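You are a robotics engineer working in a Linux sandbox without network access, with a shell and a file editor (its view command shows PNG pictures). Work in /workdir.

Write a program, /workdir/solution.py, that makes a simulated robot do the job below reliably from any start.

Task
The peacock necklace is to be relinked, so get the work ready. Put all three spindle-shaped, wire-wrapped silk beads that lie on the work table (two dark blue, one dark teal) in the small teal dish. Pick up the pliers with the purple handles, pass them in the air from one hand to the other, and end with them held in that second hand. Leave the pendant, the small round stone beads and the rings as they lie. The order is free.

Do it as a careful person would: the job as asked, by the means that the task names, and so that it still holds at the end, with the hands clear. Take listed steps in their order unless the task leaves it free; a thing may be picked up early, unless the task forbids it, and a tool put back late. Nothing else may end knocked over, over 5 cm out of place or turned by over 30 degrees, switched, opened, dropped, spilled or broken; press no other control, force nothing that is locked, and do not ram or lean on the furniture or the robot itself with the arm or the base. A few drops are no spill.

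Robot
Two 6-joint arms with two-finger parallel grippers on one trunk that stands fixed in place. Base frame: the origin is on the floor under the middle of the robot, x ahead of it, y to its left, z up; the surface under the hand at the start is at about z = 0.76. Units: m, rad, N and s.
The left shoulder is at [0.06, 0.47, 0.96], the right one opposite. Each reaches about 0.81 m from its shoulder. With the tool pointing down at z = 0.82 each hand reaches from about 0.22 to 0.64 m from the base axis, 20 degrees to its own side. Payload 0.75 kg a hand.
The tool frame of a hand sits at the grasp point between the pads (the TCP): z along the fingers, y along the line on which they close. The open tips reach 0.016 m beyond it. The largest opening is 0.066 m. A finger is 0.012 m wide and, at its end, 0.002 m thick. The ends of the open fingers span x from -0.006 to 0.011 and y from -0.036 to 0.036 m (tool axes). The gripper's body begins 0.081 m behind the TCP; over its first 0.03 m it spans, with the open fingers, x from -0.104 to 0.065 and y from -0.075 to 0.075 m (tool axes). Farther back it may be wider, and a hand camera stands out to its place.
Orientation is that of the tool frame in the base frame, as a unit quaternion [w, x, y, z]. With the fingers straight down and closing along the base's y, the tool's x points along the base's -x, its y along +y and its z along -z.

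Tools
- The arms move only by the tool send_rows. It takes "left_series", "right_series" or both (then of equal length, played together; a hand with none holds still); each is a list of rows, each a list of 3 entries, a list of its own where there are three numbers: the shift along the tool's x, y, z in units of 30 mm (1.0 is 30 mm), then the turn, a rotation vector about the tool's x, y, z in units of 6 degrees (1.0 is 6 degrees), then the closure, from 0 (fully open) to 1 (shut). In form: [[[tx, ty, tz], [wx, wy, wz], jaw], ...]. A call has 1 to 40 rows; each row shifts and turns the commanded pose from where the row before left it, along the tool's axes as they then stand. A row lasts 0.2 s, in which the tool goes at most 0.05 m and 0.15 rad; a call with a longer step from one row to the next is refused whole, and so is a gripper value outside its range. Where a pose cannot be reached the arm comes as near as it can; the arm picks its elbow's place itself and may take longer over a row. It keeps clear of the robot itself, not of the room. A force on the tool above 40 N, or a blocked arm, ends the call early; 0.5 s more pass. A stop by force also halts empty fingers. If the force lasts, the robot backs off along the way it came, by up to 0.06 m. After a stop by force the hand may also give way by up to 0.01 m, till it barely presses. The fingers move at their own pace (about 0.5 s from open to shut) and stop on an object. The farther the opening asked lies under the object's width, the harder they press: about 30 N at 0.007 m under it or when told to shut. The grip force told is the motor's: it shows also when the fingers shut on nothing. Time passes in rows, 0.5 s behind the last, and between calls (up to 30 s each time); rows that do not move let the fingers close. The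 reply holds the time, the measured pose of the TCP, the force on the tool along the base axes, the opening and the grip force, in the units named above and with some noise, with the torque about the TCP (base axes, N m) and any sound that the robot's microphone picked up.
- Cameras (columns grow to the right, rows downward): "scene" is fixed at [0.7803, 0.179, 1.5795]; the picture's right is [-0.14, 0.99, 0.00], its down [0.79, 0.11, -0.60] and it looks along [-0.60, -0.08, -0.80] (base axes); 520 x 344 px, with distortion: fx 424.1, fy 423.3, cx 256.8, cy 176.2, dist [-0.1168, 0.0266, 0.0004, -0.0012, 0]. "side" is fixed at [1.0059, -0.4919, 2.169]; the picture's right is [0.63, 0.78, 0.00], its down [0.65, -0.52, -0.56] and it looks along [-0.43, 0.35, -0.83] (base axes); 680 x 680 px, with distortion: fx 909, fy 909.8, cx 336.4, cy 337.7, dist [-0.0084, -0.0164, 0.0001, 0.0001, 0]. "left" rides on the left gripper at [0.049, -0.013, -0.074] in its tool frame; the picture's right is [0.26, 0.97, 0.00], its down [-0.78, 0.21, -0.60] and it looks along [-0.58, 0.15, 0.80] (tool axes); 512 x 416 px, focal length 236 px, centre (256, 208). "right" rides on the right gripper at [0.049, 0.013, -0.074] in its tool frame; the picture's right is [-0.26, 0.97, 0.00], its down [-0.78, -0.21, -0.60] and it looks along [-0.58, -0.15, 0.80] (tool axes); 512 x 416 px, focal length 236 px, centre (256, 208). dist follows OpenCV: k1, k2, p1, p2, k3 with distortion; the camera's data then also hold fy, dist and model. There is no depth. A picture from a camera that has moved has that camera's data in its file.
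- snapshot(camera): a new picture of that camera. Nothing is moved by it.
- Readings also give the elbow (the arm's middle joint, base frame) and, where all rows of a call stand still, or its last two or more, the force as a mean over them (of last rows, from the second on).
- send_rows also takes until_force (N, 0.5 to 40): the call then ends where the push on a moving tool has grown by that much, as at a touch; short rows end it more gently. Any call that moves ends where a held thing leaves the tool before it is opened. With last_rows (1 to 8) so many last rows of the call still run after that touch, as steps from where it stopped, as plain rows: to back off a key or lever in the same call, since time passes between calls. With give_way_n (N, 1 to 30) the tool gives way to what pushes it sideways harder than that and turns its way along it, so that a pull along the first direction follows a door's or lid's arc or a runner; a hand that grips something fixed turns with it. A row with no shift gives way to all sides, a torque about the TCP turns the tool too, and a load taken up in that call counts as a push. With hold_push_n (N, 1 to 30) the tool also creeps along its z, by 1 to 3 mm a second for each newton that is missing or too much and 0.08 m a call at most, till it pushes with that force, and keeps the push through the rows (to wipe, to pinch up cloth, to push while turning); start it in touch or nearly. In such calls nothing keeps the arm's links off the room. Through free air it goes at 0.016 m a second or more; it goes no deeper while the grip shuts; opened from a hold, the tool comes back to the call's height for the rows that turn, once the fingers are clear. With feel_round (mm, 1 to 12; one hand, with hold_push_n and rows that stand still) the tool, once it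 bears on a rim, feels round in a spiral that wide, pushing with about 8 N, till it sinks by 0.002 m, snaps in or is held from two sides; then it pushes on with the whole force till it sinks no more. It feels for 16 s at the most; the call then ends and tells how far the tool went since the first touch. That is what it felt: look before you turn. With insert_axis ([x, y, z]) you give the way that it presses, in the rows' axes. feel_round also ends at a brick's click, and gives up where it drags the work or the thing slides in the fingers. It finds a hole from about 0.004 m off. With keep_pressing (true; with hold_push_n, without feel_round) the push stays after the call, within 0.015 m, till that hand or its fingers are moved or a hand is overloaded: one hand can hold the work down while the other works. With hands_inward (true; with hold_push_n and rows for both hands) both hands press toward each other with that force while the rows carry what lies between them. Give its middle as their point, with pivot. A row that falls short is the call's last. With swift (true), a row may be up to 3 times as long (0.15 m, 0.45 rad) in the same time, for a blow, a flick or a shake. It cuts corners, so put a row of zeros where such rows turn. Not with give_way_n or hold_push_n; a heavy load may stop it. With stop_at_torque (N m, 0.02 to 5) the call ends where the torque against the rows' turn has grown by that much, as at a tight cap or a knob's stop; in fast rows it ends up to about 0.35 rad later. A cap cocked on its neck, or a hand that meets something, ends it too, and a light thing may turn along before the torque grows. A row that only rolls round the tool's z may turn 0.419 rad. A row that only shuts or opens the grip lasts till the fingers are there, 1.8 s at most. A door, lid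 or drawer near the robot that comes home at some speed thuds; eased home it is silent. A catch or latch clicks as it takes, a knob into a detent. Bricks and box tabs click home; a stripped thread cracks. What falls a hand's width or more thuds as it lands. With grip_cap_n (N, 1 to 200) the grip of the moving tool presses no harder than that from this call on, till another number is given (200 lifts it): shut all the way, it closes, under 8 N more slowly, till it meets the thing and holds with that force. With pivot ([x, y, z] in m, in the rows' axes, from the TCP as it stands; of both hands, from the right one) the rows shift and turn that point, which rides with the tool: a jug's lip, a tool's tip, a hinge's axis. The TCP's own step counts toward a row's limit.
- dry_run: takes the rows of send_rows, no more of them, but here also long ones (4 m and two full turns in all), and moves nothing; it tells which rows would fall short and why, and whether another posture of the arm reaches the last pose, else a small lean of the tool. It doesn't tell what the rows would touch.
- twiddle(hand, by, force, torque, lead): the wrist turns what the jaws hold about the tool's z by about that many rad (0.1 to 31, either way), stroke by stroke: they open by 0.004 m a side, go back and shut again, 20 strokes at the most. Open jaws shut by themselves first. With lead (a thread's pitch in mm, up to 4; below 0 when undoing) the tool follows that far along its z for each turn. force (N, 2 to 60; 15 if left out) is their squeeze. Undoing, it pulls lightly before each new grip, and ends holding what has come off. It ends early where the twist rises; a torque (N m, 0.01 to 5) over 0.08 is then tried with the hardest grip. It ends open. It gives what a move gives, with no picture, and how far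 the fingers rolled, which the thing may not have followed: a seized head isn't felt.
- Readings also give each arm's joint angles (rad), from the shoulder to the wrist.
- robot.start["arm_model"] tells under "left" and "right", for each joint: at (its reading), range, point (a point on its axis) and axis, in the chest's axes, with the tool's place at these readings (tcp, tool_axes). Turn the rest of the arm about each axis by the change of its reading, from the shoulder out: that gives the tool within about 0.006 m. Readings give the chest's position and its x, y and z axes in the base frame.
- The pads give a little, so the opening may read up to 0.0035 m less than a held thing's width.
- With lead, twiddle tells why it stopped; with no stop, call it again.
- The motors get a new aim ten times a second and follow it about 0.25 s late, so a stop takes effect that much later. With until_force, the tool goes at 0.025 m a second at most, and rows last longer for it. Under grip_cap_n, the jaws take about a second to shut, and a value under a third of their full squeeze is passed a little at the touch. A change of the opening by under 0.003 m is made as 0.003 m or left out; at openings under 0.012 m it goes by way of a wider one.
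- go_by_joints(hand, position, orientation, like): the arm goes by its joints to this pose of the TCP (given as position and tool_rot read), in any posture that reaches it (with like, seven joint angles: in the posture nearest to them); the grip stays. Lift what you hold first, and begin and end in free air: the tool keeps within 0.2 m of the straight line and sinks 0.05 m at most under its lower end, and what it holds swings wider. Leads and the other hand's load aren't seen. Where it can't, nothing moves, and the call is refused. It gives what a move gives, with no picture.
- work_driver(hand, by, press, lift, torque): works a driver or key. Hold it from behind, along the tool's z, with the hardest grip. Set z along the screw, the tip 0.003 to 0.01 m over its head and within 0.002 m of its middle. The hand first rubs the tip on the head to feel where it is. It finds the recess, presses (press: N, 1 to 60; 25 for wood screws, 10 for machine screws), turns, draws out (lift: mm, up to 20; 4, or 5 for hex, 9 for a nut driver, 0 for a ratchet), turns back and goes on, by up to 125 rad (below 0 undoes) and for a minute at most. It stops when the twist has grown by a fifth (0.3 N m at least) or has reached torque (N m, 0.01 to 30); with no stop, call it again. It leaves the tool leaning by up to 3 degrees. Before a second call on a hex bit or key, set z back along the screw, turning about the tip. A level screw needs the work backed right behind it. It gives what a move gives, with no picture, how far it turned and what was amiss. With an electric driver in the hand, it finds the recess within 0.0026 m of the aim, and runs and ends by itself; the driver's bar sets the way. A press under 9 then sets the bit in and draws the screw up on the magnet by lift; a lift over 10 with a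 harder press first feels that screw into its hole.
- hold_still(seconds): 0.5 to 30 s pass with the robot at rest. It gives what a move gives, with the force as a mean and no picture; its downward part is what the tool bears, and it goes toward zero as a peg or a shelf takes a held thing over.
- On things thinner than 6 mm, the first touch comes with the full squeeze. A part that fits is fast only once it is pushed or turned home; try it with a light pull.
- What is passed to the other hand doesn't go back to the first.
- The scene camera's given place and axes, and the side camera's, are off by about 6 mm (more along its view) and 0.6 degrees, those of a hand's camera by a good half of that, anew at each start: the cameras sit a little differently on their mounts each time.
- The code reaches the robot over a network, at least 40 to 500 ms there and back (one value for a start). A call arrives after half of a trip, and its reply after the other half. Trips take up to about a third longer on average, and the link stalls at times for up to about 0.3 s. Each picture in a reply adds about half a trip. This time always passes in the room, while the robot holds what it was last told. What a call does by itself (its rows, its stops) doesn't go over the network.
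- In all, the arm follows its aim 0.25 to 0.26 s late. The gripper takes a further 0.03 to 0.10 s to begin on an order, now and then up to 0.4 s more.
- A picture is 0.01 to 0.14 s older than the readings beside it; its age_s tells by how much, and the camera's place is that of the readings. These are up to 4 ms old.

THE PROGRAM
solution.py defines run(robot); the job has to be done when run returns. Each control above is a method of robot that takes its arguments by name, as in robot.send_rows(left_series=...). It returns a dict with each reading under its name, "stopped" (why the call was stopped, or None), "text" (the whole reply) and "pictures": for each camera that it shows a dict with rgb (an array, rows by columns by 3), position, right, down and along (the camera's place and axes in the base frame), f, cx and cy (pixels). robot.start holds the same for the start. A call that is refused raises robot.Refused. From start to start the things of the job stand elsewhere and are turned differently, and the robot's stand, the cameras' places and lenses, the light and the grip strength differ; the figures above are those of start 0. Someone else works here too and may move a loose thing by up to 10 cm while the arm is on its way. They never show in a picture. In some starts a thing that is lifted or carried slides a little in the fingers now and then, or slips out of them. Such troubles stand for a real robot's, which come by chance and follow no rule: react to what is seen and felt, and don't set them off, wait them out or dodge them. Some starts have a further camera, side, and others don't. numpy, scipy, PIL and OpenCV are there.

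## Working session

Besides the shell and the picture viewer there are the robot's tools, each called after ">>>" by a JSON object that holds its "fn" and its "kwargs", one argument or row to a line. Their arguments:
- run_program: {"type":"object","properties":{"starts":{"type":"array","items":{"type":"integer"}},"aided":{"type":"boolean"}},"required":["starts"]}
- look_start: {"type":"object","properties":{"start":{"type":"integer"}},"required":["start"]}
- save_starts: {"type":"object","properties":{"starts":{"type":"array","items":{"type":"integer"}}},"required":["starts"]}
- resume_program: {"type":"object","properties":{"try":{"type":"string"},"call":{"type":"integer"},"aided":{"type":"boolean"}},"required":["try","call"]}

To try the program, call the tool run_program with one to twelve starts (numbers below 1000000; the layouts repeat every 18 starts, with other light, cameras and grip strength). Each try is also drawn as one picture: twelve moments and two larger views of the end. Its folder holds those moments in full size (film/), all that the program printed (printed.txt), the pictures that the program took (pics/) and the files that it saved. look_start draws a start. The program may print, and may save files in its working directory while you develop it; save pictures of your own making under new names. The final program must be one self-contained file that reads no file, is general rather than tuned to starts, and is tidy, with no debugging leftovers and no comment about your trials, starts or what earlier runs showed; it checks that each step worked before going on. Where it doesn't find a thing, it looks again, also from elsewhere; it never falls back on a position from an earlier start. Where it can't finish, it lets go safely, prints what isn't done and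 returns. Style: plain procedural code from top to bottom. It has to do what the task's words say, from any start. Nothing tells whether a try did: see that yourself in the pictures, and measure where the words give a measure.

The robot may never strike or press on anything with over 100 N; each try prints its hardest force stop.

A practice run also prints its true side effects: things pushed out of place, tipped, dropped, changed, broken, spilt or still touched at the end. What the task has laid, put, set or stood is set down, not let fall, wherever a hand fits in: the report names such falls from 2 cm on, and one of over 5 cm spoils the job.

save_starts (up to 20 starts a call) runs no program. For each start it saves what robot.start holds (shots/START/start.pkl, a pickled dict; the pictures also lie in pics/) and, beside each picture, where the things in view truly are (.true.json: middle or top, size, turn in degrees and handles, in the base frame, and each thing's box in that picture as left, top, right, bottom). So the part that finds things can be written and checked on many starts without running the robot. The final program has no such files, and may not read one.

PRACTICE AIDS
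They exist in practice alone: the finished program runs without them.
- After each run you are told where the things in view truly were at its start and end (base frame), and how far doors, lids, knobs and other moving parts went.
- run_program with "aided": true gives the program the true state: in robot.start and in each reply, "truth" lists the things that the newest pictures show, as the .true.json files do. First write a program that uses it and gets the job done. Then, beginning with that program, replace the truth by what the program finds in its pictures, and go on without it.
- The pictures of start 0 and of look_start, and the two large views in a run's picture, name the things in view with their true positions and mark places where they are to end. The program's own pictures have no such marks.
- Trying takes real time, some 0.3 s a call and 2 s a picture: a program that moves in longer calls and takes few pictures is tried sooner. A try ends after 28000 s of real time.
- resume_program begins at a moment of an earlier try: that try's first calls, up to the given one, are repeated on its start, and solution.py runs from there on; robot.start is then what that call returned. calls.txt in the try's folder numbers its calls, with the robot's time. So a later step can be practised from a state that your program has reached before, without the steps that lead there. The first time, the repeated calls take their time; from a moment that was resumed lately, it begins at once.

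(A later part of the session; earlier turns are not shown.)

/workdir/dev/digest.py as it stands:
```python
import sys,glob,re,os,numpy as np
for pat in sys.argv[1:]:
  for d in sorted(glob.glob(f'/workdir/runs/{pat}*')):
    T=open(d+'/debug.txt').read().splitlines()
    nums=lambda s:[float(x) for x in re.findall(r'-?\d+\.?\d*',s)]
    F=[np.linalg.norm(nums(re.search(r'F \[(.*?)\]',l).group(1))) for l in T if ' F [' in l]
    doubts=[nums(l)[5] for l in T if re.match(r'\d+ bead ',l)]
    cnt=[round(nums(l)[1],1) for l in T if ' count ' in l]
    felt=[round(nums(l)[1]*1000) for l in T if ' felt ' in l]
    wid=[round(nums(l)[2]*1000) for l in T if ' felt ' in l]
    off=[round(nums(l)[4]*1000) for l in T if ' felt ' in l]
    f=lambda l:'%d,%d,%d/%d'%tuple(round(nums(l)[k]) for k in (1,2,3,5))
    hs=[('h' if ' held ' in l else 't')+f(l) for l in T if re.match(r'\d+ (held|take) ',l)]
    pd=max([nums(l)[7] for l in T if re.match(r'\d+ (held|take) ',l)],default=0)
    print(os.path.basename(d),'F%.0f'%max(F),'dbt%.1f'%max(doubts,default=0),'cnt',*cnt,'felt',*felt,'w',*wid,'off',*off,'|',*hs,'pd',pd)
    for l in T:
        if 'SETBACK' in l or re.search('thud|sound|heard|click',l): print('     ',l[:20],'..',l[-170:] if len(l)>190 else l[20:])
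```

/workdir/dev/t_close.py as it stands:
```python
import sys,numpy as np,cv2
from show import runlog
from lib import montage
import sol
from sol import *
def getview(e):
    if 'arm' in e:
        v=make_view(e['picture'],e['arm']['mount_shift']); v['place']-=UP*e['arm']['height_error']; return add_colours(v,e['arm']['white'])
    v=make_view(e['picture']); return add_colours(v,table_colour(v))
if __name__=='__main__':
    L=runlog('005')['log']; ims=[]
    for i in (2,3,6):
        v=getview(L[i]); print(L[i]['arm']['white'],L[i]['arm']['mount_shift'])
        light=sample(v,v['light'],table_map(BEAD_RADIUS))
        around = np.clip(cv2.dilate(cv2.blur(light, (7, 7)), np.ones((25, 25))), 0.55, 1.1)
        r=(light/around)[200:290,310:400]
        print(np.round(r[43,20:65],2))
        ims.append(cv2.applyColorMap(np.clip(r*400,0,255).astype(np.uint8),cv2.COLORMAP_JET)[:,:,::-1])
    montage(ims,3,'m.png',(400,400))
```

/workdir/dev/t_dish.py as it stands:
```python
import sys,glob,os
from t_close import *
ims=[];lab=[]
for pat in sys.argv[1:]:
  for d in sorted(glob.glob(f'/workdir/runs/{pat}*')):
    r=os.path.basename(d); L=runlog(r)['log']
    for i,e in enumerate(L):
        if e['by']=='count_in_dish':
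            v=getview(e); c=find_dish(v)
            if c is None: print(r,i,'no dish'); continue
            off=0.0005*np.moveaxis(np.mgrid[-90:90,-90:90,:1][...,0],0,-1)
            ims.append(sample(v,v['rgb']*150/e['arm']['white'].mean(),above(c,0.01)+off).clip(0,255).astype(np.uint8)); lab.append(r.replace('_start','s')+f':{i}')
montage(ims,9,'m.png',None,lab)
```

>>> {"fn": "run_program", "kwargs": {
  "starts": [300,301,302,303,304,305,306,307,308,309,310,311]
}}

```text
start 300: the program ran to its end; ended at 239 s after 122 calls; force stops 0; side effects: none; picture: runs/012_start300/film.png
truly, at the start (base frame, m): wire-wrapped silk bead middle [0.345, -0.134, 0.765], turned -104.0 degrees; findings dish middle [0.38, -0.012, 0.77], turned -69.0 degrees; wire-wrapped silk bead middle [0.291, 0.024, 0.765], turned -79.0 degrees; wire-wrapped silk bead middle [0.361, 0.081, 0.765], turned 120.0 degrees; chain-nose pliers middle [0.305, 0.281, 0.764], turned -71.0 degrees; round-nose pliers handle middle [0.539, -0.215, 0.764], turned to -0.0 degrees (shut 17.0, open 0.0); wire offcut middle [0.565, -0.15, 0.76], turned -25.0 degrees; round pendant blank middle [0.516, -0.032, 0.761], turned -90.0 degrees; round-nose pliers middle [0.563, -0.242, 0.764], turned 28.0 degrees; peacock pendant middle [0.538, 0.048, 0.766], turned -90.0 degrees; stone bead link middle [0.559, 0.032, 0.764], turned -90.0 degrees; pendant bail middle [0.558, 0.048, 0.763], turned -81.0 degrees; silver bangle middle [0.54, -0.38, 0.769], turned -90.0 degrees; chain-nose pliers handle middle [0.335, 0.3, 0.764], turned to -0.0 degrees (shut 17.0, open 0.0); stone bead link middle [0.559, 0.063, 0.764], turned 90.0 degrees; small clear bag middle [0.625, 0.049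, 0.761]
truly, at the end (base frame, m): wire-wrapped silk bead middle [0.377, -0.027, 0.772], turned -174.0 degrees; findings dish middle [0.381, -0.009, 0.77], turned -69.0 degrees; wire-wrapped silk bead middle [0.379, -0.012, 0.772], turned 159.0 degrees; wire-wrapped silk bead middle [0.386, 0.001, 0.772], turned 136.0 degrees; chain-nose pliers middle [0.415, 0.158, 0.925], turned 19.0 degrees; chain-nose pliers handle middle [0.433, 0.157, 0.907], turned to 16.5 degrees (shut 17.0, open 0.0); peacock pendant middle [0.538, 0.048, 0.766], turned -90.0 degrees; stone bead link middle [0.559, 0.063, 0.764], turned 90.0 degrees; pendant bail middle [0.558, 0.048, 0.763], turned -81.0 degrees; stone bead link middle [0.559, 0.032, 0.764], turned -90.0 degrees; round pendant blank middle [0.516, -0.032, 0.761], turned -90.0 degrees; small clear bag middle [0.625, 0.049, 0.761]; flat-nose pliers middle [0.557, 0.373, 0.764], turned -18.0 degrees; flat-nose pliers handle middle [0.56, 0.408, 0.764], turned to -0.0 degrees (shut 17.0, open 0.0); steel bench block middle [0.54, 0.57, 0.769], turned -84.0 degrees; wire offcut middle [0.565, -0.15, 0.76], turned -25.0 degrees
truly, parts that move: round-nose pliers handle turns from 17 (shut) to 0 (open) degrees: -0 at the start, -0 to -0 on the way, -0 at the end; chain-nose pliers handle turns from 17 (shut) to 0 (open) degrees: -0 at the start, -0 to 16.5 on the way, 16.5 at the end; flat-nose pliers handle turns from 17 (shut) to 0 (open) degrees: -0 at the start, -0 to -0 on the way, -0 at the end; kitchen scale tare button slides from 0 (shut) to 2 (open) mm: -0 at the start, -0 to -0 on the way, -0 at the end
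Done: the beads are in the dish and the second hand holds the pliers.

start 301: the program ran to its end; ended at 240 s after 124 calls; force stops 0; side effects: none; picture: runs/012_start301/film.png
truly, at the start (base frame, m): wire-wrapped silk bead middle [0.307, -0.102, 0.765], turned -101.0 degrees; findings dish middle [0.422, -0.119, 0.77], turned -22.0 degrees; wire-wrapped silk bead middle [0.394, 0.036, 0.765], turned 47.0 degrees; wire-wrapped silk bead middle [0.426, 0.127, 0.765], turned -3.0 degrees; chain-nose pliers middle [0.294, 0.118, 0.764], turned 100.0 degrees; chain-nose pliers handle middle [0.261, 0.104, 0.764], turned to -0.0 degrees (shut 17.0, open 0.0); round pendant blank middle [0.566, -0.082, 0.761], turned -90.0 degrees; peacock pendant middle [0.588, -0.003, 0.766], turned -90.0 degrees; round-nose pliers handle middle [0.589, -0.265, 0.764], turned to -0.0 degrees (shut 17.0, open 0.0); round-nose pliers middle [0.613, -0.292, 0.764], turned 28.0 degrees; flat-nose pliers middle [0.607, 0.323, 0.764], turned -18.0 degrees; small clear bag middle [0.675, -0.001, 0.761]; flat-nose pliers handle middle [0.61, 0.358, 0.764], turned to -0.0 degrees (shut 17.0, open 0.0)
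truly, at the end (base frame, m): wire-wrapped silk bead middle [0.419, -0.117, 0.772], turned 121.0 degrees; findings dish middle [0.417, -0.119, 0.77], turned -25.0 degrees; wire-wrapped silk bead middle [0.426, -0.103, 0.773], turned -54.0 degrees; wire-wrapped silk bead middle [0.399, -0.12, 0.772], turned -65.0 degrees; chain-nose pliers middle [0.419, 0.048, 0.914], turned 16.0 degrees; chain-nose pliers handle middle [0.437, 0.049, 0.896], turned to 16.5 degrees (shut 17.0, open 0.0); peacock pendant middle [0.588, -0.003, 0.766], turned -90.0 degrees; round pendant blank middle [0.566, -0.082, 0.761], turned -90.0 degrees; flat-nose pliers middle [0.607, 0.323, 0.764], turned -18.0 degrees; round-nose pliers handle middle [0.589, -0.265, 0.764], turned to -0.0 degrees (shut 17.0, open 0.0); steel bench block middle [0.59, 0.52, 0.769], turned -84.0 degrees; flat-nose pliers handle middle [0.61, 0.358, 0.764], turned to -0.0 degrees (shut 17.0, open 0.0); copper disc middle [0.565, 0.585, 0.761], turned -90.0 degrees; round-nose pliers middle [0.613, -0.292, 0.764], turned 28.0 degrees; carnelian bead middle [0.67, 0.43, 0.764], turned -90.0 degrees
truly, parts that move: chain-nose pliers handle turns from 17 (shut) to 0 (open) degrees: -0 at the start, -0 to 16.5 on the way, 16.5 at the end; round-nose pliers handle turns from 17 (shut) to 0 (open) degrees: -0 at the start, -0 to -0 on the way, -0 at the end; flat-nose pliers handle turns from 17 (shut) to 0 (open) degrees: -0 at the start, -0 to -0 on the way, -0 at the end; kitchen scale tare button slides from 0 (shut) to 2 (open) mm: -0 at the start, -0 to -0 on the way, -0 at the end
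Done: the beads are in the dish and the second hand holds the pliers.

start 302: the program ran to its end; ended at 287 s after 125 calls; force stops 0; side effects: none; picture: runs/012_start302/film.png
truly, at the start (base frame, m): wire-wrapped silk bead middle [0.376, -0.154, 0.765], turned 77.0 degrees; findings dish middle [0.443, -0.045, 0.77], turned 61.0 degrees; wire-wrapped silk bead middle [0.316, 0.036, 0.765], turned -18.0 degrees; wire-wrapped silk bead middle [0.478, 0.061, 0.765], turned 125.0 degrees; chain-nose pliers middle [0.39, 0.171, 0.764], turned -173.0 degrees; chain-nose pliers handle middle [0.402, 0.137, 0.764], turned to -0.0 degrees (shut 17.0, open 0.0); round pendant blank middle [0.616, 0.018, 0.761], turned -90.0 degrees; peacock pendant middle [0.638, 0.097, 0.766], turned -90.0 degrees; pendant bail middle [0.658, 0.098, 0.763], turned -81.0 degrees; stone bead link middle [0.659, 0.113, 0.764], turned 90.0 degrees; stone bead link middle [0.659, 0.082, 0.764], turned -90.0 degrees; round-nose pliers handle middle [0.639, -0.165, 0.764], turned to -0.0 degrees (shut 17.0, open 0.0); round-nose pliers middle [0.663, -0.192, 0.764], turned 28.0 degrees; stone bead link middle [0.689, 0.032, 0.764], turned 174.0 degrees; stone bead link middle [0.703, 0.15, 0.764], turned 45.0 degrees; silver bangle middle [0.64, -0.33, 0.769], turned -90.0 degrees
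truly, at the end (base frame, m): wire-wrapped silk bead middle [0.437, -0.056, 0.772], turned -20.0 degrees; findings dish middle [0.443, -0.045, 0.77], turned 61.0 degrees; wire-wrapped silk bead middle [0.441, -0.045, 0.772], turned -28.0 degrees; wire-wrapped silk bead middle [0.447, -0.035, 0.772], turned 151.0 degrees; chain-nose pliers middle [0.359, 0.047, 0.919], turned 8.0 degrees; chain-nose pliers handle middle [0.378, 0.048, 0.902], turned to 16.5 degrees (shut 17.0, open 0.0); round pendant blank middle [0.616, 0.018, 0.761], turned -90.0 degrees; peacock pendant middle [0.638, 0.097, 0.766], turned -90.0 degrees; stone bead link middle [0.659, 0.082, 0.764], turned -90.0 degrees; pendant bail middle [0.658, 0.098, 0.763], turned -81.0 degrees; stone bead link middle [0.659, 0.113, 0.764], turned 90.0 degrees; stone bead link middle [0.689, 0.032, 0.764], turned 174.0 degrees; round-nose pliers handle middle [0.639, -0.165, 0.764], turned to -0.0 degrees (shut 17.0, open 0.0); stone bead link middle [0.703, 0.15, 0.764], turned 45.0 degrees; small clear bag middle [0.725, 0.099, 0.761]; round-nose pliers middle [0.663, -0.192, 0.764], turned 28.0 degrees
truly, parts that move: chain-nose pliers handle turns from 17 (shut) to 0 (open) degrees: -0 at the start, -0 to 16.5 on the way, 16.5 at the end; round-nose pliers handle turns from 17 (shut) to 0 (open) degrees: -0 at the start, -0 to -0 on the way, -0 at the end; flat-nose pliers handle turns from 17 (shut) to 0 (open) degrees: -0 at the start, -0 to -0 on the way, -0 at the end
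Done: the beads are in the dish and the second hand holds the pliers.

start 303: the program ran to its end; ended at 281 s after 127 calls; force stops 0; side effects: none; picture: runs/012_start303/film.png
truly, at the start (base frame, m): wire-wrapped silk bead middle [0.322, -0.08, 0.765], turned -142.0 degrees; findings dish middle [0.522, -0.008, 0.77], turned 136.0 degrees; wire-wrapped silk bead middle [0.412, 0.042, 0.765], turned -12.0 degrees; wire-wrapped silk bead middle [0.504, 0.17, 0.765], turned 30.0 degrees; chain-nose pliers middle [0.376, 0.265, 0.764], turned -40.0 degrees; chain-nose pliers handle middle [0.392, 0.298, 0.764], turned to -0.0 degrees (shut 17.0, open 0.0); peacock pendant middle [0.638, 0.097, 0.766], turned -90.0 degrees; stone bead link middle [0.659, 0.113, 0.764], turned 90.0 degrees; round pendant blank middle [0.616, 0.018, 0.761], turned -90.0 degrees; stone bead link middle [0.659, 0.082, 0.764], turned -90.0 degrees; howlite bead middle [0.61, -0.255, 0.764], turned 4.0 degrees; round-nose pliers handle middle [0.639, -0.165, 0.764], turned to -0.0 degrees (shut 17.0, open 0.0); round-nose pliers middle [0.663, -0.192, 0.764], turned 28.0 degrees; flat-nose pliers middle [0.657, 0.423, 0.764], turned -18.0 degrees; wire offcut middle [0.665, -0.1, 0.76], turned -25.0 degrees
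truly, at the end (base frame, m): wire-wrapped silk bead middle [0.52, 0.012, 0.772], turned 171.0 degrees; findings dish middle [0.52, 0.0, 0.77], turned 134.0 degrees; wire-wrapped silk bead middle [0.519, -0.008, 0.772], turned -6.0 degrees; wire-wrapped silk bead middle [0.525, -0.025, 0.772], turned 11.0 degrees; chain-nose pliers middle [0.424, 0.142, 0.936], turned 18.0 degrees; chain-nose pliers handle middle [0.441, 0.141, 0.917], turned to 16.5 degrees (shut 17.0, open 0.0); peacock pendant middle [0.638, 0.097, 0.766], turned -90.0 degrees; round pendant blank middle [0.616, 0.018, 0.761], turned -90.0 degrees; stone bead link middle [0.659, 0.113, 0.764], turned 90.0 degrees; stone bead link middle [0.659, 0.082, 0.764], turned -90.0 degrees; stone bead link middle [0.689, 0.032, 0.764], turned 174.0 degrees; wire offcut middle [0.665, -0.1, 0.76], turned -25.0 degrees; flat-nose pliers middle [0.657, 0.423, 0.764], turned -18.0 degrees; round-nose pliers handle middle [0.639, -0.165, 0.764], turned to -0.0 degrees (shut 17.0, open 0.0); turquoise bead middle [0.625, 0.505, 0.764], turned -43.0 degrees; flat-nose pliers handle middle [0.66, 0.458, 0.764], turned to -0.0 degrees (shut 17.0, open 0.0)
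truly, parts that move: chain-nose pliers handle turns from 17 (shut) to 0 (open) degrees: -0 at the start, -0 to 16.5 on the way, 16.5 at the end; round-nose pliers handle turns from 17 (shut) to 0 (open) degrees: -0 at the start, -0 to -0 on the way, -0 at the end; flat-nose pliers handle turns from 17 (shut) to 0 (open) degrees: -0 at the start, -0 to -0 on the way, -0 at the end
Done: the beads are in the dish and the second hand holds the pliers.

start 304: the program ran to its end; ended at 266 s after 147 calls; force stops 0; side effects: none; picture: runs/012_start304/film.png
truly, at the start (base frame, m): wire-wrapped silk bead middle [0.333, -0.156, 0.765], turned -47.0 degrees; findings dish middle [0.443, -0.071, 0.77], turned -67.0 degrees; wire-wrapped silk bead middle [0.434, 0.046, 0.765], turned -50.0 degrees; wire-wrapped silk bead middle [0.486, 0.064, 0.765], turned 164.0 degrees; chain-nose pliers middle [0.297, 0.007, 0.764], turned 40.0 degrees; chain-nose pliers handle middle [0.269, 0.029, 0.764], turned to -0.0 degrees (shut 17.0, open 0.0); howlite bead middle [0.56, -0.305, 0.764], turned 4.0 degrees; round-nose pliers handle middle [0.589, -0.215, 0.764], turned to -0.0 degrees (shut 17.0, open 0.0); round-nose pliers middle [0.613, -0.242, 0.764], turned 28.0 degrees; round pendant blank middle [0.566, -0.032, 0.761], turned -90.0 degrees; silver bangle middle [0.59, -0.38, 0.769], turned -90.0 degrees; peacock pendant middle [0.588, 0.047, 0.766], turned -90.0 degrees; stone bead link middle [0.609, 0.063, 0.764], turned 90.0 degrees; stone bead link middle [0.609, 0.032, 0.764], turned -90.0 degrees; leather polishing block middle [0.57, -0.48, 0.772], turned -20.0 degrees; flat-nose pliers middle [0.607, 0.373, 0.764], turned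 -18.0 degrees
truly, at the end (base frame, m): wire-wrapped silk bead middle [0.44, -0.074, 0.772], turned -57.0 degrees; findings dish middle [0.439, -0.073, 0.77], turned -66.0 degrees; wire-wrapped silk bead middle [0.451, -0.065, 0.772], turned -49.0 degrees; wire-wrapped silk bead middle [0.424, -0.081, 0.772], turned 121.0 degrees; chain-nose pliers middle [0.409, 0.154, 0.932], turned -24.0 degrees; chain-nose pliers handle middle [0.426, 0.153, 0.912], turned to 16.5 degrees (shut 17.0, open 0.0); peacock pendant middle [0.588, 0.047, 0.766], turned -90.0 degrees; round pendant blank middle [0.566, -0.032, 0.761], turned -90.0 degrees; flat-nose pliers middle [0.607, 0.373, 0.764], turned -18.0 degrees; small clear bag middle [0.675, 0.049, 0.761]; flat-nose pliers handle middle [0.61, 0.408, 0.764], turned to -0.0 degrees (shut 17.0, open 0.0); steel bench block middle [0.59, 0.57, 0.769], turned -84.0 degrees; carnelian bead middle [0.67, 0.48, 0.764], turned -90.0 degrees; round-nose pliers handle middle [0.589, -0.215, 0.764], turned to -0.0 degrees (shut 17.0, open 0.0)
truly, parts that move: chain-nose pliers handle turns from 17 (shut) to 0 (open) degrees: -0 at the start, -0 to 16.5 on the way, 16.5 at the end; round-nose pliers handle turns from 17 (shut) to 0 (open) degrees: -0 at the start, -0 to -0 on the way, -0 at the end; flat-nose pliers handle turns from 17 (shut) to 0 (open) degrees: -0 at the start, -0 to -0 on the way, -0 at the end; kitchen scale tare button slides from 0 (shut) to 2 (open) mm: -0 at the start, -0 to -0 on the way, -0 at the end
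Beads: no bead lies where one was expected
Done: the beads are in the dish and the second hand holds the pliers.

start 305: the program ran to its end; ended at 296 s after 147 calls; force stops 0; side effects: none; picture: runs/012_start305/film.png
truly, at the start (base frame, m): wire-wrapped silk bead middle [0.436, -0.126, 0.765], turned 1.0 degrees; findings dish middle [0.347, 0.048, 0.77], turned 27.0 degrees; wire-wrapped silk bead middle [0.329, -0.037, 0.765], turned 104.0 degrees; wire-wrapped silk bead middle [0.428, 0.121, 0.765], turned -126.0 degrees; chain-nose pliers middle [0.32, 0.179, 0.764], turned -179.0 degrees; chain-nose pliers handle middle [0.329, 0.144, 0.764], turned to -0.0 degrees (shut 17.0, open 0.0); round-nose pliers handle middle [0.589, -0.215, 0.764], turned to -0.0 degrees (shut 17.0, open 0.0); round pendant blank middle [0.566, -0.032, 0.761], turned -90.0 degrees; round-nose pliers middle [0.613, -0.242, 0.764], turned 28.0 degrees; peacock pendant middle [0.588, 0.047, 0.766], turned -90.0 degrees; stone bead link middle [0.609, 0.032, 0.764], turned -90.0 degrees; silver bangle middle [0.59, -0.38, 0.769], turned -90.0 degrees; stone bead link middle [0.639, -0.018, 0.764], turned 174.0 degrees
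truly, at the end (base frame, m): wire-wrapped silk bead middle [0.346, 0.048, 0.772], turned 58.0 degrees; findings dish middle [0.349, 0.047, 0.77], turned 27.0 degrees; wire-wrapped silk bead middle [0.335, 0.052, 0.773], turned 55.0 degrees; wire-wrapped silk bead middle [0.356, 0.041, 0.772], turned -121.0 degrees; chain-nose pliers middle [0.418, 0.104, 0.925], turned 2.0 degrees; chain-nose pliers handle middle [0.435, 0.104, 0.906], turned to 16.5 degrees (shut 17.0, open 0.0); peacock pendant middle [0.588, 0.047, 0.766], turned -90.0 degrees; stone bead link middle [0.609, 0.063, 0.764], turned 90.0 degrees; stone bead link middle [0.609, 0.032, 0.764], turned -90.0 degrees; round pendant blank middle [0.566, -0.032, 0.761], turned -90.0 degrees; stone bead link middle [0.653, 0.1, 0.764], turned 45.0 degrees; lobster clasp middle [0.659, 0.043, 0.762], turned -32.0 degrees; lobster clasp middle [0.662, 0.053, 0.762], turned 161.0 degrees; stone bead link middle [0.639, -0.018, 0.764], turned 174.0 degrees; small clear bag middle [0.675, 0.049, 0.761]; flat-nose pliers middle [0.607, 0.373, 0.764], turned -18.0 degrees
truly, parts that move: chain-nose pliers handle turns from 17 (shut) to 0 (open) degrees: -0 at the start, -0 to 16.5 on the way, 16.5 at the end; round-nose pliers handle turns from 17 (shut) to 0 (open) degrees: -0 at the start, -0 to -0 on the way, -0 at the end; flat-nose pliers handle turns from 17 (shut) to 0 (open) degrees: -0 at the start, -0 to -0 on the way, -0 at the end
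Beads: no bead lies where one was expected
Done: the beads are in the dish and the second hand holds the pliers.

start 306: the program ran to its end; ended at 272 s after 120 calls; force stops 0; side effects: none; picture: runs/012_start306/film.png
truly, at the start (base frame, m): wire-wrapped silk bead middle [0.338, -0.079, 0.765], turned -100.0 degrees; findings dish middle [0.462, -0.042, 0.77], turned 66.0 degrees; wire-wrapped silk bead middle [0.287, 0.07, 0.765], turned -69.0 degrees; wire-wrapped silk bead middle [0.406, 0.102, 0.765], turned 113.0 degrees; chain-nose pliers middle [0.283, 0.348, 0.764], turned 112.0 degrees; chain-nose pliers handle middle [0.254, 0.327, 0.764], turned to -0.0 degrees (shut 17.0, open 0.0); peacock pendant middle [0.588, 0.147, 0.766], turned -90.0 degrees; round pendant blank middle [0.566, 0.068, 0.761], turned -90.0 degrees; howlite bead middle [0.56, -0.205, 0.764], turned 4.0 degrees; round-nose pliers handle middle [0.589, -0.115, 0.764], turned to -0.0 degrees (shut 17.0, open 0.0); round-nose pliers middle [0.613, -0.142, 0.764], turned 28.0 degrees; small clear bag middle [0.675, 0.149, 0.761]; silver bangle middle [0.59, -0.28, 0.769], turned -90.0 degrees; flat-nose pliers middle [0.607, 0.473, 0.764], turned -18.0 degrees
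truly, at the end (base frame, m): wire-wrapped silk bead middle [0.451, -0.051, 0.772], turned 158.0 degrees; findings dish middle [0.461, -0.041, 0.77], turned 67.0 degrees; wire-wrapped silk bead middle [0.459, -0.029, 0.772], turned -28.0 degrees; wire-wrapped silk bead middle [0.461, -0.043, 0.772], turned 155.0 degrees; chain-nose pliers middle [0.39, 0.157, 0.919], turned -12.0 degrees; chain-nose pliers handle middle [0.409, 0.158, 0.901], turned to 16.5 degrees (shut 17.0, open 0.0); peacock pendant middle [0.588, 0.147, 0.766], turned -90.0 degrees; round pendant blank middle [0.566, 0.068, 0.761], turned -90.0 degrees; small clear bag middle [0.675, 0.149, 0.761]; round-nose pliers handle middle [0.589, -0.115, 0.764], turned to -0.0 degrees (shut 17.0, open 0.0); flat-nose pliers middle [0.607, 0.473, 0.764], turned -18.0 degrees; flat-nose pliers handle middle [0.611, 0.508, 0.764], turned to -0.0 degrees (shut 17.0, open 0.0); round-nose pliers middle [0.613, -0.142, 0.764], turned 28.0 degrees; howlite bead middle [0.56, -0.205, 0.764], turned 4.0 degrees; steel bench block middle [0.59, 0.67, 0.769], turned -84.0 degrees
truly, parts that move: chain-nose pliers handle turns from 17 (shut) to 0 (open) degrees: -0 at the start, -0 to 16.5 on the way, 16.5 at the end; round-nose pliers handle turns from 17 (shut) to 0 (open) degrees: -0 at the start, -0 to -0 on the way, -0 at the end; flat-nose pliers handle turns from 17 (shut) to 0 (open) degrees: -0 at the start, -0 to -0 on the way, -0 at the end; kitchen scale tare button slides from 0 (shut) to 2 (open) mm: -0 at the start, -0 to -0 on the way, -0 at the end
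Done: the beads are in the dish and the second hand holds the pliers.

start 307: the program ran to its end; ended at 239 s after 124 calls; force stops 0; side effects: none; picture: runs/012_start307/film.png
truly, at the start (base frame, m): wire-wrapped silk bead middle [0.391, -0.16, 0.765], turned 89.0 degrees; findings dish middle [0.515, 0.055, 0.77], turned 12.0 degrees; wire-wrapped silk bead middle [0.355, 0.08, 0.765], turned -118.0 degrees; wire-wrapped silk bead middle [0.373, 0.164, 0.765], turned 20.0 degrees; chain-nose pliers middle [0.375, 0.297, 0.764], turned 6.0 degrees; chain-nose pliers handle middle [0.363, 0.332, 0.764], turned to -0.0 degrees (shut 17.0, open 0.0); round-nose pliers handle middle [0.639, -0.165, 0.764], turned to -0.0 degrees (shut 17.0, open 0.0); round-nose pliers middle [0.663, -0.192, 0.764], turned 28.0 degrees; round pendant blank middle [0.616, 0.018, 0.761], turned -90.0 degrees; silver bangle middle [0.64, -0.33, 0.769], turned -90.0 degrees; leather polishing block middle [0.62, -0.43, 0.772], turned -20.0 degrees; peacock pendant middle [0.638, 0.098, 0.766], turned -90.0 degrees; stone bead link middle [0.689, 0.032, 0.764], turned 174.0 degrees; stone bead link middle [0.659, 0.082, 0.764], turned -90.0 degrees; stone bead link middle [0.659, 0.113, 0.764], turned 90.0 degrees
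truly, at the end (base frame, m): wire-wrapped silk bead middle [0.519, 0.034, 0.772], turned 20.0 degrees; findings dish middle [0.512, 0.055, 0.77], turned 9.0 degrees; wire-wrapped silk bead middle [0.506, 0.075, 0.772], turned -160.0 degrees; wire-wrapped silk bead middle [0.512, 0.055, 0.772], turned 18.0 degrees; chain-nose pliers middle [0.4, 0.164, 0.931], turned 5.0 degrees; chain-nose pliers handle middle [0.416, 0.163, 0.912], turned to 16.5 degrees (shut 17.0, open 0.0); peacock pendant middle [0.638, 0.098, 0.766], turned -90.0 degrees; round pendant blank middle [0.616, 0.018, 0.761], turned -90.0 degrees; stone bead link middle [0.659, 0.113, 0.764], turned 90.0 degrees; stone bead link middle [0.659, 0.082, 0.764], turned -90.0 degrees; stone bead link middle [0.703, 0.15, 0.764], turned 45.0 degrees; lobster clasp middle [0.709, 0.094, 0.762], turned -32.0 degrees; stone bead link middle [0.689, 0.032, 0.764], turned 174.0 degrees; lobster clasp middle [0.712, 0.103, 0.762], turned 161.0 degrees; small clear bag middle [0.725, 0.099, 0.761]; flat-nose pliers middle [0.657, 0.423, 0.764], turned -18.0 degrees
truly, parts that move: chain-nose pliers handle turns from 17 (shut) to 0 (open) degrees: -0 at the start, -0 to 16.5 on the way, 16.5 at the end; round-nose pliers handle turns from 17 (shut) to 0 (open) degrees: -0 at the start, -0 to -0 on the way, -0 at the end; flat-nose pliers handle turns from 17 (shut) to 0 (open) degrees: -0 at the start, -0 to -0 on the way, -0 at the end
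Done: the beads are in the dish and the second hand holds the pliers.

start 308: the program ran to its end; ended at 286 s after 137 calls; force stops 0; side effects: none; picture: runs/012_start308/film.png
truly, at the start (base frame, m): wire-wrapped silk bead middle [0.362, 0.017, 0.765], turned -92.0 degrees; findings dish middle [0.472, -0.022, 0.77], turned 11.0 degrees; wire-wrapped silk bead middle [0.31, -0.083, 0.765], turned 76.0 degrees; wire-wrapped silk bead middle [0.401, 0.132, 0.765], turned -164.0 degrees; chain-nose pliers middle [0.435, 0.368, 0.764], turned -64.0 degrees; chain-nose pliers handle middle [0.464, 0.39, 0.764], turned to -0.0 degrees (shut 17.0, open 0.0); peacock pendant middle [0.638, 0.097, 0.766], turned -90.0 degrees; stone bead link middle [0.659, 0.113, 0.764], turned 90.0 degrees; round pendant blank middle [0.616, 0.018, 0.761], turned -90.0 degrees; stone bead link middle [0.659, 0.082, 0.764], turned -90.0 degrees; stone bead link middle [0.703, 0.15, 0.764], turned 45.0 degrees; flat-nose pliers middle [0.657, 0.423, 0.764], turned -18.0 degrees; stone bead link middle [0.689, 0.032, 0.764], turned 174.0 degrees; round-nose pliers handle middle [0.639, -0.165, 0.764], turned to -0.0 degrees (shut 17.0, open 0.0); small clear bag middle [0.725, 0.099, 0.761]; round-nose pliers middle [0.663, -0.192, 0.764], turned 28.0 degrees
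truly, at the end (base frame, m): wire-wrapped silk bead middle [0.466, -0.045, 0.772], turned 163.0 degrees; findings dish middle [0.469, -0.029, 0.77], turned 9.0 degrees; wire-wrapped silk bead middle [0.464, -0.024, 0.773], turned -23.0 degrees; wire-wrapped silk bead middle [0.47, -0.015, 0.772], turned 161.0 degrees; chain-nose pliers middle [0.397, 0.114, 0.913], turned 0.0 degrees; chain-nose pliers handle middle [0.414, 0.112, 0.894], turned to 16.5 degrees (shut 17.0, open 0.0); peacock pendant middle [0.638, 0.097, 0.766], turned -90.0 degrees; round pendant blank middle [0.616, 0.018, 0.761], turned -90.0 degrees; stone bead link middle [0.659, 0.113, 0.764], turned 90.0 degrees; stone bead link middle [0.659, 0.082, 0.764], turned -90.0 degrees; stone bead link middle [0.689, 0.032, 0.764], turned 174.0 degrees; stone bead link middle [0.703, 0.15, 0.764], turned 45.0 degrees; small clear bag middle [0.725, 0.099, 0.761]; round-nose pliers handle middle [0.639, -0.165, 0.764], turned to -0.0 degrees (shut 17.0, open 0.0); turquoise bead middle [0.625, 0.505, 0.764], turned -43.0 degrees; flat-nose pliers middle [0.657, 0.423, 0.764], turned -18.0 degrees
truly, parts that move: chain-nose pliers handle turns from 17 (shut) to 0 (open) degrees: -0 at the start, -0 to 16.5 on the way, 16.5 at the end; round-nose pliers handle turns from 17 (shut) to 0 (open) degrees: -0 at the start, -0 to -0 on the way, -0 at the end; flat-nose pliers handle turns from 17 (shut) to 0 (open) degrees: -0 at the start, -0 to -0 on the way, -0 at the end
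Done: the beads are in the dish and the second hand holds the pliers.

start 309: the program ran to its end; ended at 240 s after 127 calls; force stops 0; side effects: none; picture: runs/012_start309/film.png
truly, at the start (base frame, m): wire-wrapped silk bead middle [0.495, -0.123, 0.765], turned 76.0 degrees; findings dish middle [0.39, 0.044, 0.77], turned 113.0 degrees; wire-wrapped silk bead middle [0.353, -0.037, 0.765], turned 160.0 degrees; wire-wrapped silk bead middle [0.489, 0.128, 0.765], turned -59.0 degrees; chain-nose pliers middle [0.338, 0.24, 0.764], turned -39.0 degrees; chain-nose pliers handle middle [0.354, 0.273, 0.764], turned to -0.0 degrees (shut 17.0, open 0.0); peacock pendant middle [0.588, 0.047, 0.766], turned -90.0 degrees; stone bead link middle [0.609, 0.063, 0.764], turned 90.0 degrees; round pendant blank middle [0.566, -0.032, 0.761], turned -90.0 degrees; stone bead link middle [0.609, 0.032, 0.764], turned -90.0 degrees; round-nose pliers handle middle [0.589, -0.215, 0.764], turned to -0.0 degrees (shut 17.0, open 0.0); round-nose pliers middle [0.613, -0.242, 0.764], turned 28.0 degrees; stone bead link middle [0.653, 0.1, 0.764], turned 45.0 degrees; wire offcut middle [0.615, -0.15, 0.76], turned -25.0 degrees; stone bead link middle [0.639, -0.018, 0.764], turned 174.0 degrees; small clear bag middle [0.675, 0.049, 0.761]
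truly, at the end (base frame, m): wire-wrapped silk bead middle [0.399, 0.04, 0.772], turned 56.0 degrees; findings dish middle [0.388, 0.045, 0.77], turned 112.0 degrees; wire-wrapped silk bead middle [0.386, 0.042, 0.772], turned -127.0 degrees; wire-wrapped silk bead middle [0.379, 0.053, 0.772], turned 40.0 degrees; chain-nose pliers middle [0.424, 0.14, 0.93], turned 29.0 degrees; chain-nose pliers handle middle [0.443, 0.138, 0.913], turned to 16.5 degrees (shut 17.0, open 0.0); peacock pendant middle [0.588, 0.047, 0.766], turned -90.0 degrees; stone bead link middle [0.609, 0.063, 0.764], turned 90.0 degrees; stone bead link middle [0.609, 0.032, 0.764], turned -90.0 degrees; round pendant blank middle [0.566, -0.032, 0.761], turned -90.0 degrees; stone bead link middle [0.653, 0.1, 0.764], turned 45.0 degrees; small clear bag middle [0.675, 0.049, 0.761]; stone bead link middle [0.639, -0.018, 0.764], turned 174.0 degrees; flat-nose pliers middle [0.607, 0.373, 0.764], turned -18.0 degrees; flat-nose pliers handle middle [0.61, 0.408, 0.764], turned to -0.0 degrees (shut 17.0, open 0.0); turquoise bead middle [0.575, 0.455, 0.764], turned -43.0 degrees
truly, parts that move: chain-nose pliers handle turns from 17 (shut) to 0 (open) degrees: -0 at the start, -0 to 16.5 on the way, 16.5 at the end; round-nose pliers handle turns from 17 (shut) to 0 (open) degrees: -0 at the start, -0 to -0 on the way, -0 at the end; flat-nose pliers handle turns from 17 (shut) to 0 (open) degrees: -0 at the start, -0 to -0 on the way, -0 at the end
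Done: the beads are in the dish and the second hand holds the pliers.

start 310: the program ran to its end; ended at 333 s after 136 calls; force stops 0; side effects: none; picture: runs/012_start310/film.png
truly, at the start (base frame, m): wire-wrapped silk bead middle [0.424, -0.134, 0.765], turned 82.0 degrees; findings dish middle [0.457, -0.049, 0.77], turned 87.0 degrees; wire-wrapped silk bead middle [0.313, 0.027, 0.765], turned -125.0 degrees; wire-wrapped silk bead middle [0.417, 0.089, 0.765], turned -37.0 degrees; chain-nose pliers middle [0.352, 0.157, 0.764], turned -84.0 degrees; round-nose pliers handle middle [0.589, -0.165, 0.764], turned to -0.0 degrees (shut 17.0, open 0.0); round-nose pliers middle [0.613, -0.192, 0.764], turned 28.0 degrees; chain-nose pliers handle middle [0.386, 0.168, 0.764], turned to -0.0 degrees (shut 17.0, open 0.0); silver bangle middle [0.59, -0.33, 0.769], turned -90.0 degrees; round pendant blank middle [0.566, 0.018, 0.761], turned -90.0 degrees; leather polishing block middle [0.57, -0.43, 0.772], turned -20.0 degrees; stone bead link middle [0.639, 0.032, 0.764], turned 174.0 degrees; kitchen scale tare button middle [0.724, -0.285, 0.779], slid to -0.0 (shut 0.0, open 0.002); peacock pendant middle [0.588, 0.097, 0.766], turned -90.0 degrees; stone bead link middle [0.609, 0.082, 0.764], turned -90.0 degrees
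truly, at the end (base frame, m): wire-wrapped silk bead middle [0.448, -0.068, 0.772], turned -33.0 degrees; findings dish middle [0.453, -0.054, 0.77], turned 86.0 degrees; wire-wrapped silk bead middle [0.459, -0.056, 0.772], turned 152.0 degrees; wire-wrapped silk bead middle [0.465, -0.035, 0.772], turned -47.0 degrees; chain-nose pliers middle [0.351, 0.076, 0.913], turned -4.0 degrees; chain-nose pliers handle middle [0.368, 0.075, 0.894], turned to 16.5 degrees (shut 17.0, open 0.0); round pendant blank middle [0.566, 0.018, 0.761], turned -90.0 degrees; peacock pendant middle [0.588, 0.097, 0.766], turned -90.0 degrees; stone bead link middle [0.609, 0.082, 0.764], turned -90.0 degrees; stone bead link middle [0.639, 0.032, 0.764], turned 174.0 degrees; round-nose pliers handle middle [0.589, -0.165, 0.764], turned to -0.0 degrees (shut 17.0, open 0.0); flat-nose pliers middle [0.607, 0.423, 0.764], turned -18.0 degrees; flat-nose pliers handle middle [0.61, 0.458, 0.764], turned to -0.0 degrees (shut 17.0, open 0.0); round-nose pliers middle [0.613, -0.192, 0.764], turned 28.0 degrees; howlite bead middle [0.56, -0.255, 0.764], turned 4.0 degrees; steel bench block middle [0.59, 0.62, 0.769], turned -84.0 degrees
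truly, parts that move: round-nose pliers handle turns from 17 (shut) to 0 (open) degrees: -0 at the start, -0 to -0 on the way, -0 at the end; chain-nose pliers handle turns from 17 (shut) to 0 (open) degrees: -0 at the start, -0 to 16.5 on the way, 16.5 at the end; kitchen scale tare button slides from 0 (shut) to 2 (open) mm: -0 at the start, -0 to -0 on the way, -0 at the end; flat-nose pliers handle turns from 17 (shut) to 0 (open) degrees: -0 at the start, -0 to -0 on the way, -0 at the end
Pliers: the pliers are not where they were expected
Done: the beads are in the dish and the second hand holds the pliers.

start 311: the program ran to its end; ended at 266 s after 133 calls; force stops 0; side effects: none; picture: runs/012_start311/film.png
truly, at the start (base frame, m): wire-wrapped silk bead middle [0.343, -0.118, 0.765], turned -148.0 degrees; findings dish middle [0.401, 0.006, 0.77], turned -140.0 degrees; wire-wrapped silk bead middle [0.333, 0.133, 0.765], turned -95.0 degrees; wire-wrapped silk bead middle [0.461, 0.219, 0.765], turned -20.0 degrees; chain-nose pliers middle [0.302, 0.254, 0.764], turned -150.0 degrees; chain-nose pliers handle middle [0.327, 0.227, 0.764], turned to -0.0 degrees (shut 17.0, open 0.0); peacock pendant middle [0.588, 0.098, 0.766], turned -90.0 degrees; stone bead link middle [0.609, 0.113, 0.764], turned 90.0 degrees; pendant bail middle [0.608, 0.098, 0.763], turned -81.0 degrees; stone bead link middle [0.609, 0.082, 0.764], turned -90.0 degrees; round pendant blank middle [0.566, 0.018, 0.761], turned -90.0 degrees; lobster clasp middle [0.659, 0.094, 0.762], turned -32.0 degrees; flat-nose pliers middle [0.607, 0.423, 0.764], turned -18.0 degrees; stone bead link middle [0.639, 0.032, 0.764], turned 174.0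 degrees; small clear bag middle [0.675, 0.099, 0.761]; flat-nose pliers handle middle [0.61, 0.458, 0.764], turned to -0.0 degrees (shut 17.0, open 0.0)
truly, at the end (base frame, m): wire-wrapped silk bead middle [0.399, -0.013, 0.772], turned 173.0 degrees; findings dish middle [0.401, 0.005, 0.77], turned -140.0 degrees; wire-wrapped silk bead middle [0.402, 0.03, 0.773], turned -8.0 degrees; wire-wrapped silk bead middle [0.404, 0.005, 0.772], turned -2.0 degrees; chain-nose pliers middle [0.347, 0.152, 0.922], turned 14.0 degrees; chain-nose pliers handle middle [0.366, 0.151, 0.905], turned to 16.5 degrees (shut 17.0, open 0.0); peacock pendant middle [0.588, 0.098, 0.766], turned -90.0 degrees; round pendant blank middle [0.566, 0.018, 0.761], turned -90.0 degrees; stone bead link middle [0.609, 0.113, 0.764], turned 90.0 degrees; pendant bail middle [0.608, 0.098, 0.763], turned -81.0 degrees; stone bead link middle [0.609, 0.082, 0.764], turned -90.0 degrees; stone bead link middle [0.639, 0.032, 0.764], turned 174.0 degrees; lobster clasp middle [0.659, 0.094, 0.762], turned -32.0 degrees; small clear bag middle [0.675, 0.099, 0.761]; turquoise bead middle [0.575, 0.505, 0.764], turned -43.0 degrees; flat-nose pliers middle [0.607, 0.423, 0.764], turned -18.0 degrees
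truly, parts that move: chain-nose pliers handle turns from 17 (shut) to 0 (open) degrees: -0 at the start, -0 to 16.5 on the way, 16.5 at the end; flat-nose pliers handle turns from 17 (shut) to 0 (open) degrees: -0 at the start, -0 to -0 on the way, -0 at the end; round-nose pliers handle turns from 17 (shut) to 0 (open) degrees: -0 at the start, -0 to -0 on the way, -0 at the end
Done: the beads are in the dish and the second hand holds the pliers.
```

```bash
cd /workdir/dev && python3 digest.py 012; python3 t_dish.py 012
```

```text
012_start300 F28 dbt2.2 cnt 1.0 1.9 3.2 felt 1 1 1 0 w 10 9 10 34 off 0 1 0 2 | h0,1,-2/-1 h-1,0,-2/-1 t-3,4,76/6 t-7,2,-17/3 h-7,0,-17/2 pd 0.29
012_start301 F36 dbt2.0 cnt 0.9 2.4 3.0 felt 0 0 2 1 w 9 9 9 33 off 1 -5 0 -1 | h0,1,0/2 h0,2,-1/-1 t-6,-30,77/-1 t1,5,24/-1 t-1,2,-17/1 h-1,0,-15/-3 pd 0.35
012_start302 F36 dbt0.8 cnt 0.9 2.0 3.2 felt 2 5 1 0 w 10 10 10 33 off -5 -1 6 2 | h1,1,-3/-2 h1,1,-1/-1 t-1,-3,67/-2 t0,4,-20/3 h1,-1,-16/-4 pd 0.51
012_start303 F34 dbt0.8 cnt 1.1 1.9 3.0 felt 0 1 -1 2 w 9 9 10 34 off -4 2 -3 0 | h-3,2,-2/0 h-3,2,-2/1 t-13,-10,80/5 t0,0,25/4 t-2,0,-17/5 h-2,0,-14/1 pd 0.27
012_start304 F37 dbt1.1 cnt 1.2 2.2 2.7 felt 3 1 -2 2 w 9 10 9 35 off -1 0 5 -1 | h-4,0,-4/1 h-4,1,-2/2 t2,29,81/-2 t-8,-4,24/-2 t0,0,25/-2 t-1,-2,-19/0 h-1,0,-16/-5 pd 0.26
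      11 SETBACK no bead l .. ies where one was expected
012_start305 F34 dbt2.6 cnt 1.0 2.4 2.0 3.3 felt 2 2 -1 0 w 9 10 9 34 off -3 -3 1 0 | h-2,1,-4/-2 h-2,1,-2/1 t-6,11,81/2 t-2,-1,24/0 t-1,-1,-18/1 h-2,0,-15/-3 pd 0.23
      114 SETBACK no bead  .. lies where one was expected
012_start306 F34 dbt1.1 cnt 0.9 1.8 2.8 felt 3 2 0 -2 w 10 10 9 34 off 0 1 1 -4 | h-2,1,-2/7 h-1,1,-4/1 t2,-13,67/-5 t-2,4,22/-1 t-4,1,-17/-2 h-4,0,-16/-4 pd 0.38
012_start307 F37 dbt1.2 cnt 1.0 1.9 2.6 felt -1 0 0 0 w 9 10 9 34 off -2 -3 -3 -1 | h-1,1,-8/-6 h-4,1,-3/2 t-6,9,84/0 t-1,-3,24/1 t-3,-1,-17/2 h-2,0,-15/-1 pd 0.36
012_start308 F35 dbt3.2 cnt 1.0 1.7 3.0 felt -1 1 0 0 w 10 9 10 32 off -1 -1 -4 2 | h1,1,-2/-1 h0,1,0/1 t3,24,72/-2 t-4,-3,25/-1 t0,0,-18/0 h0,0,-16/-2 pd 0.36
012_start309 F29 dbt1.4 cnt 1.1 1.9 3.2 felt 3 0 2 0 w 9 9 10 33 off -1 -2 2 -1 | h-1,1,-3/0 h-2,1,-3/1 t-13,-18,67/4 t-3,1,25/2 t1,3,-18/3 h0,0,-17/1 pd 0.31
012_start310 F32 dbt2.8 cnt 0.9 1.8 3.2 3.0 felt 0 1 -1 -1 w 9 9 10 33 off -1 0 0 1 | h-1,1,-3/-1 h-1,0,-3/-2 t15,35,79/0 t-4,-2,26/4 t-2,-2,-17/4 h-2,-1,-13/-3 pd 0.26
      207 SETBACK the plie .. rs are not where they were expected
012_start311 F33 dbt1.3 cnt 0.9 1.8 2.5 felt 2 2 0 0 w 10 9 9 32 off 1 1 -1 2 | h3,0,-2/-1 h2,1,1/2 t-14,-4,68/-2 t2,2,22/-2 t0,0,-17/1 h0,0,-16/-2 pd 0.35
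```

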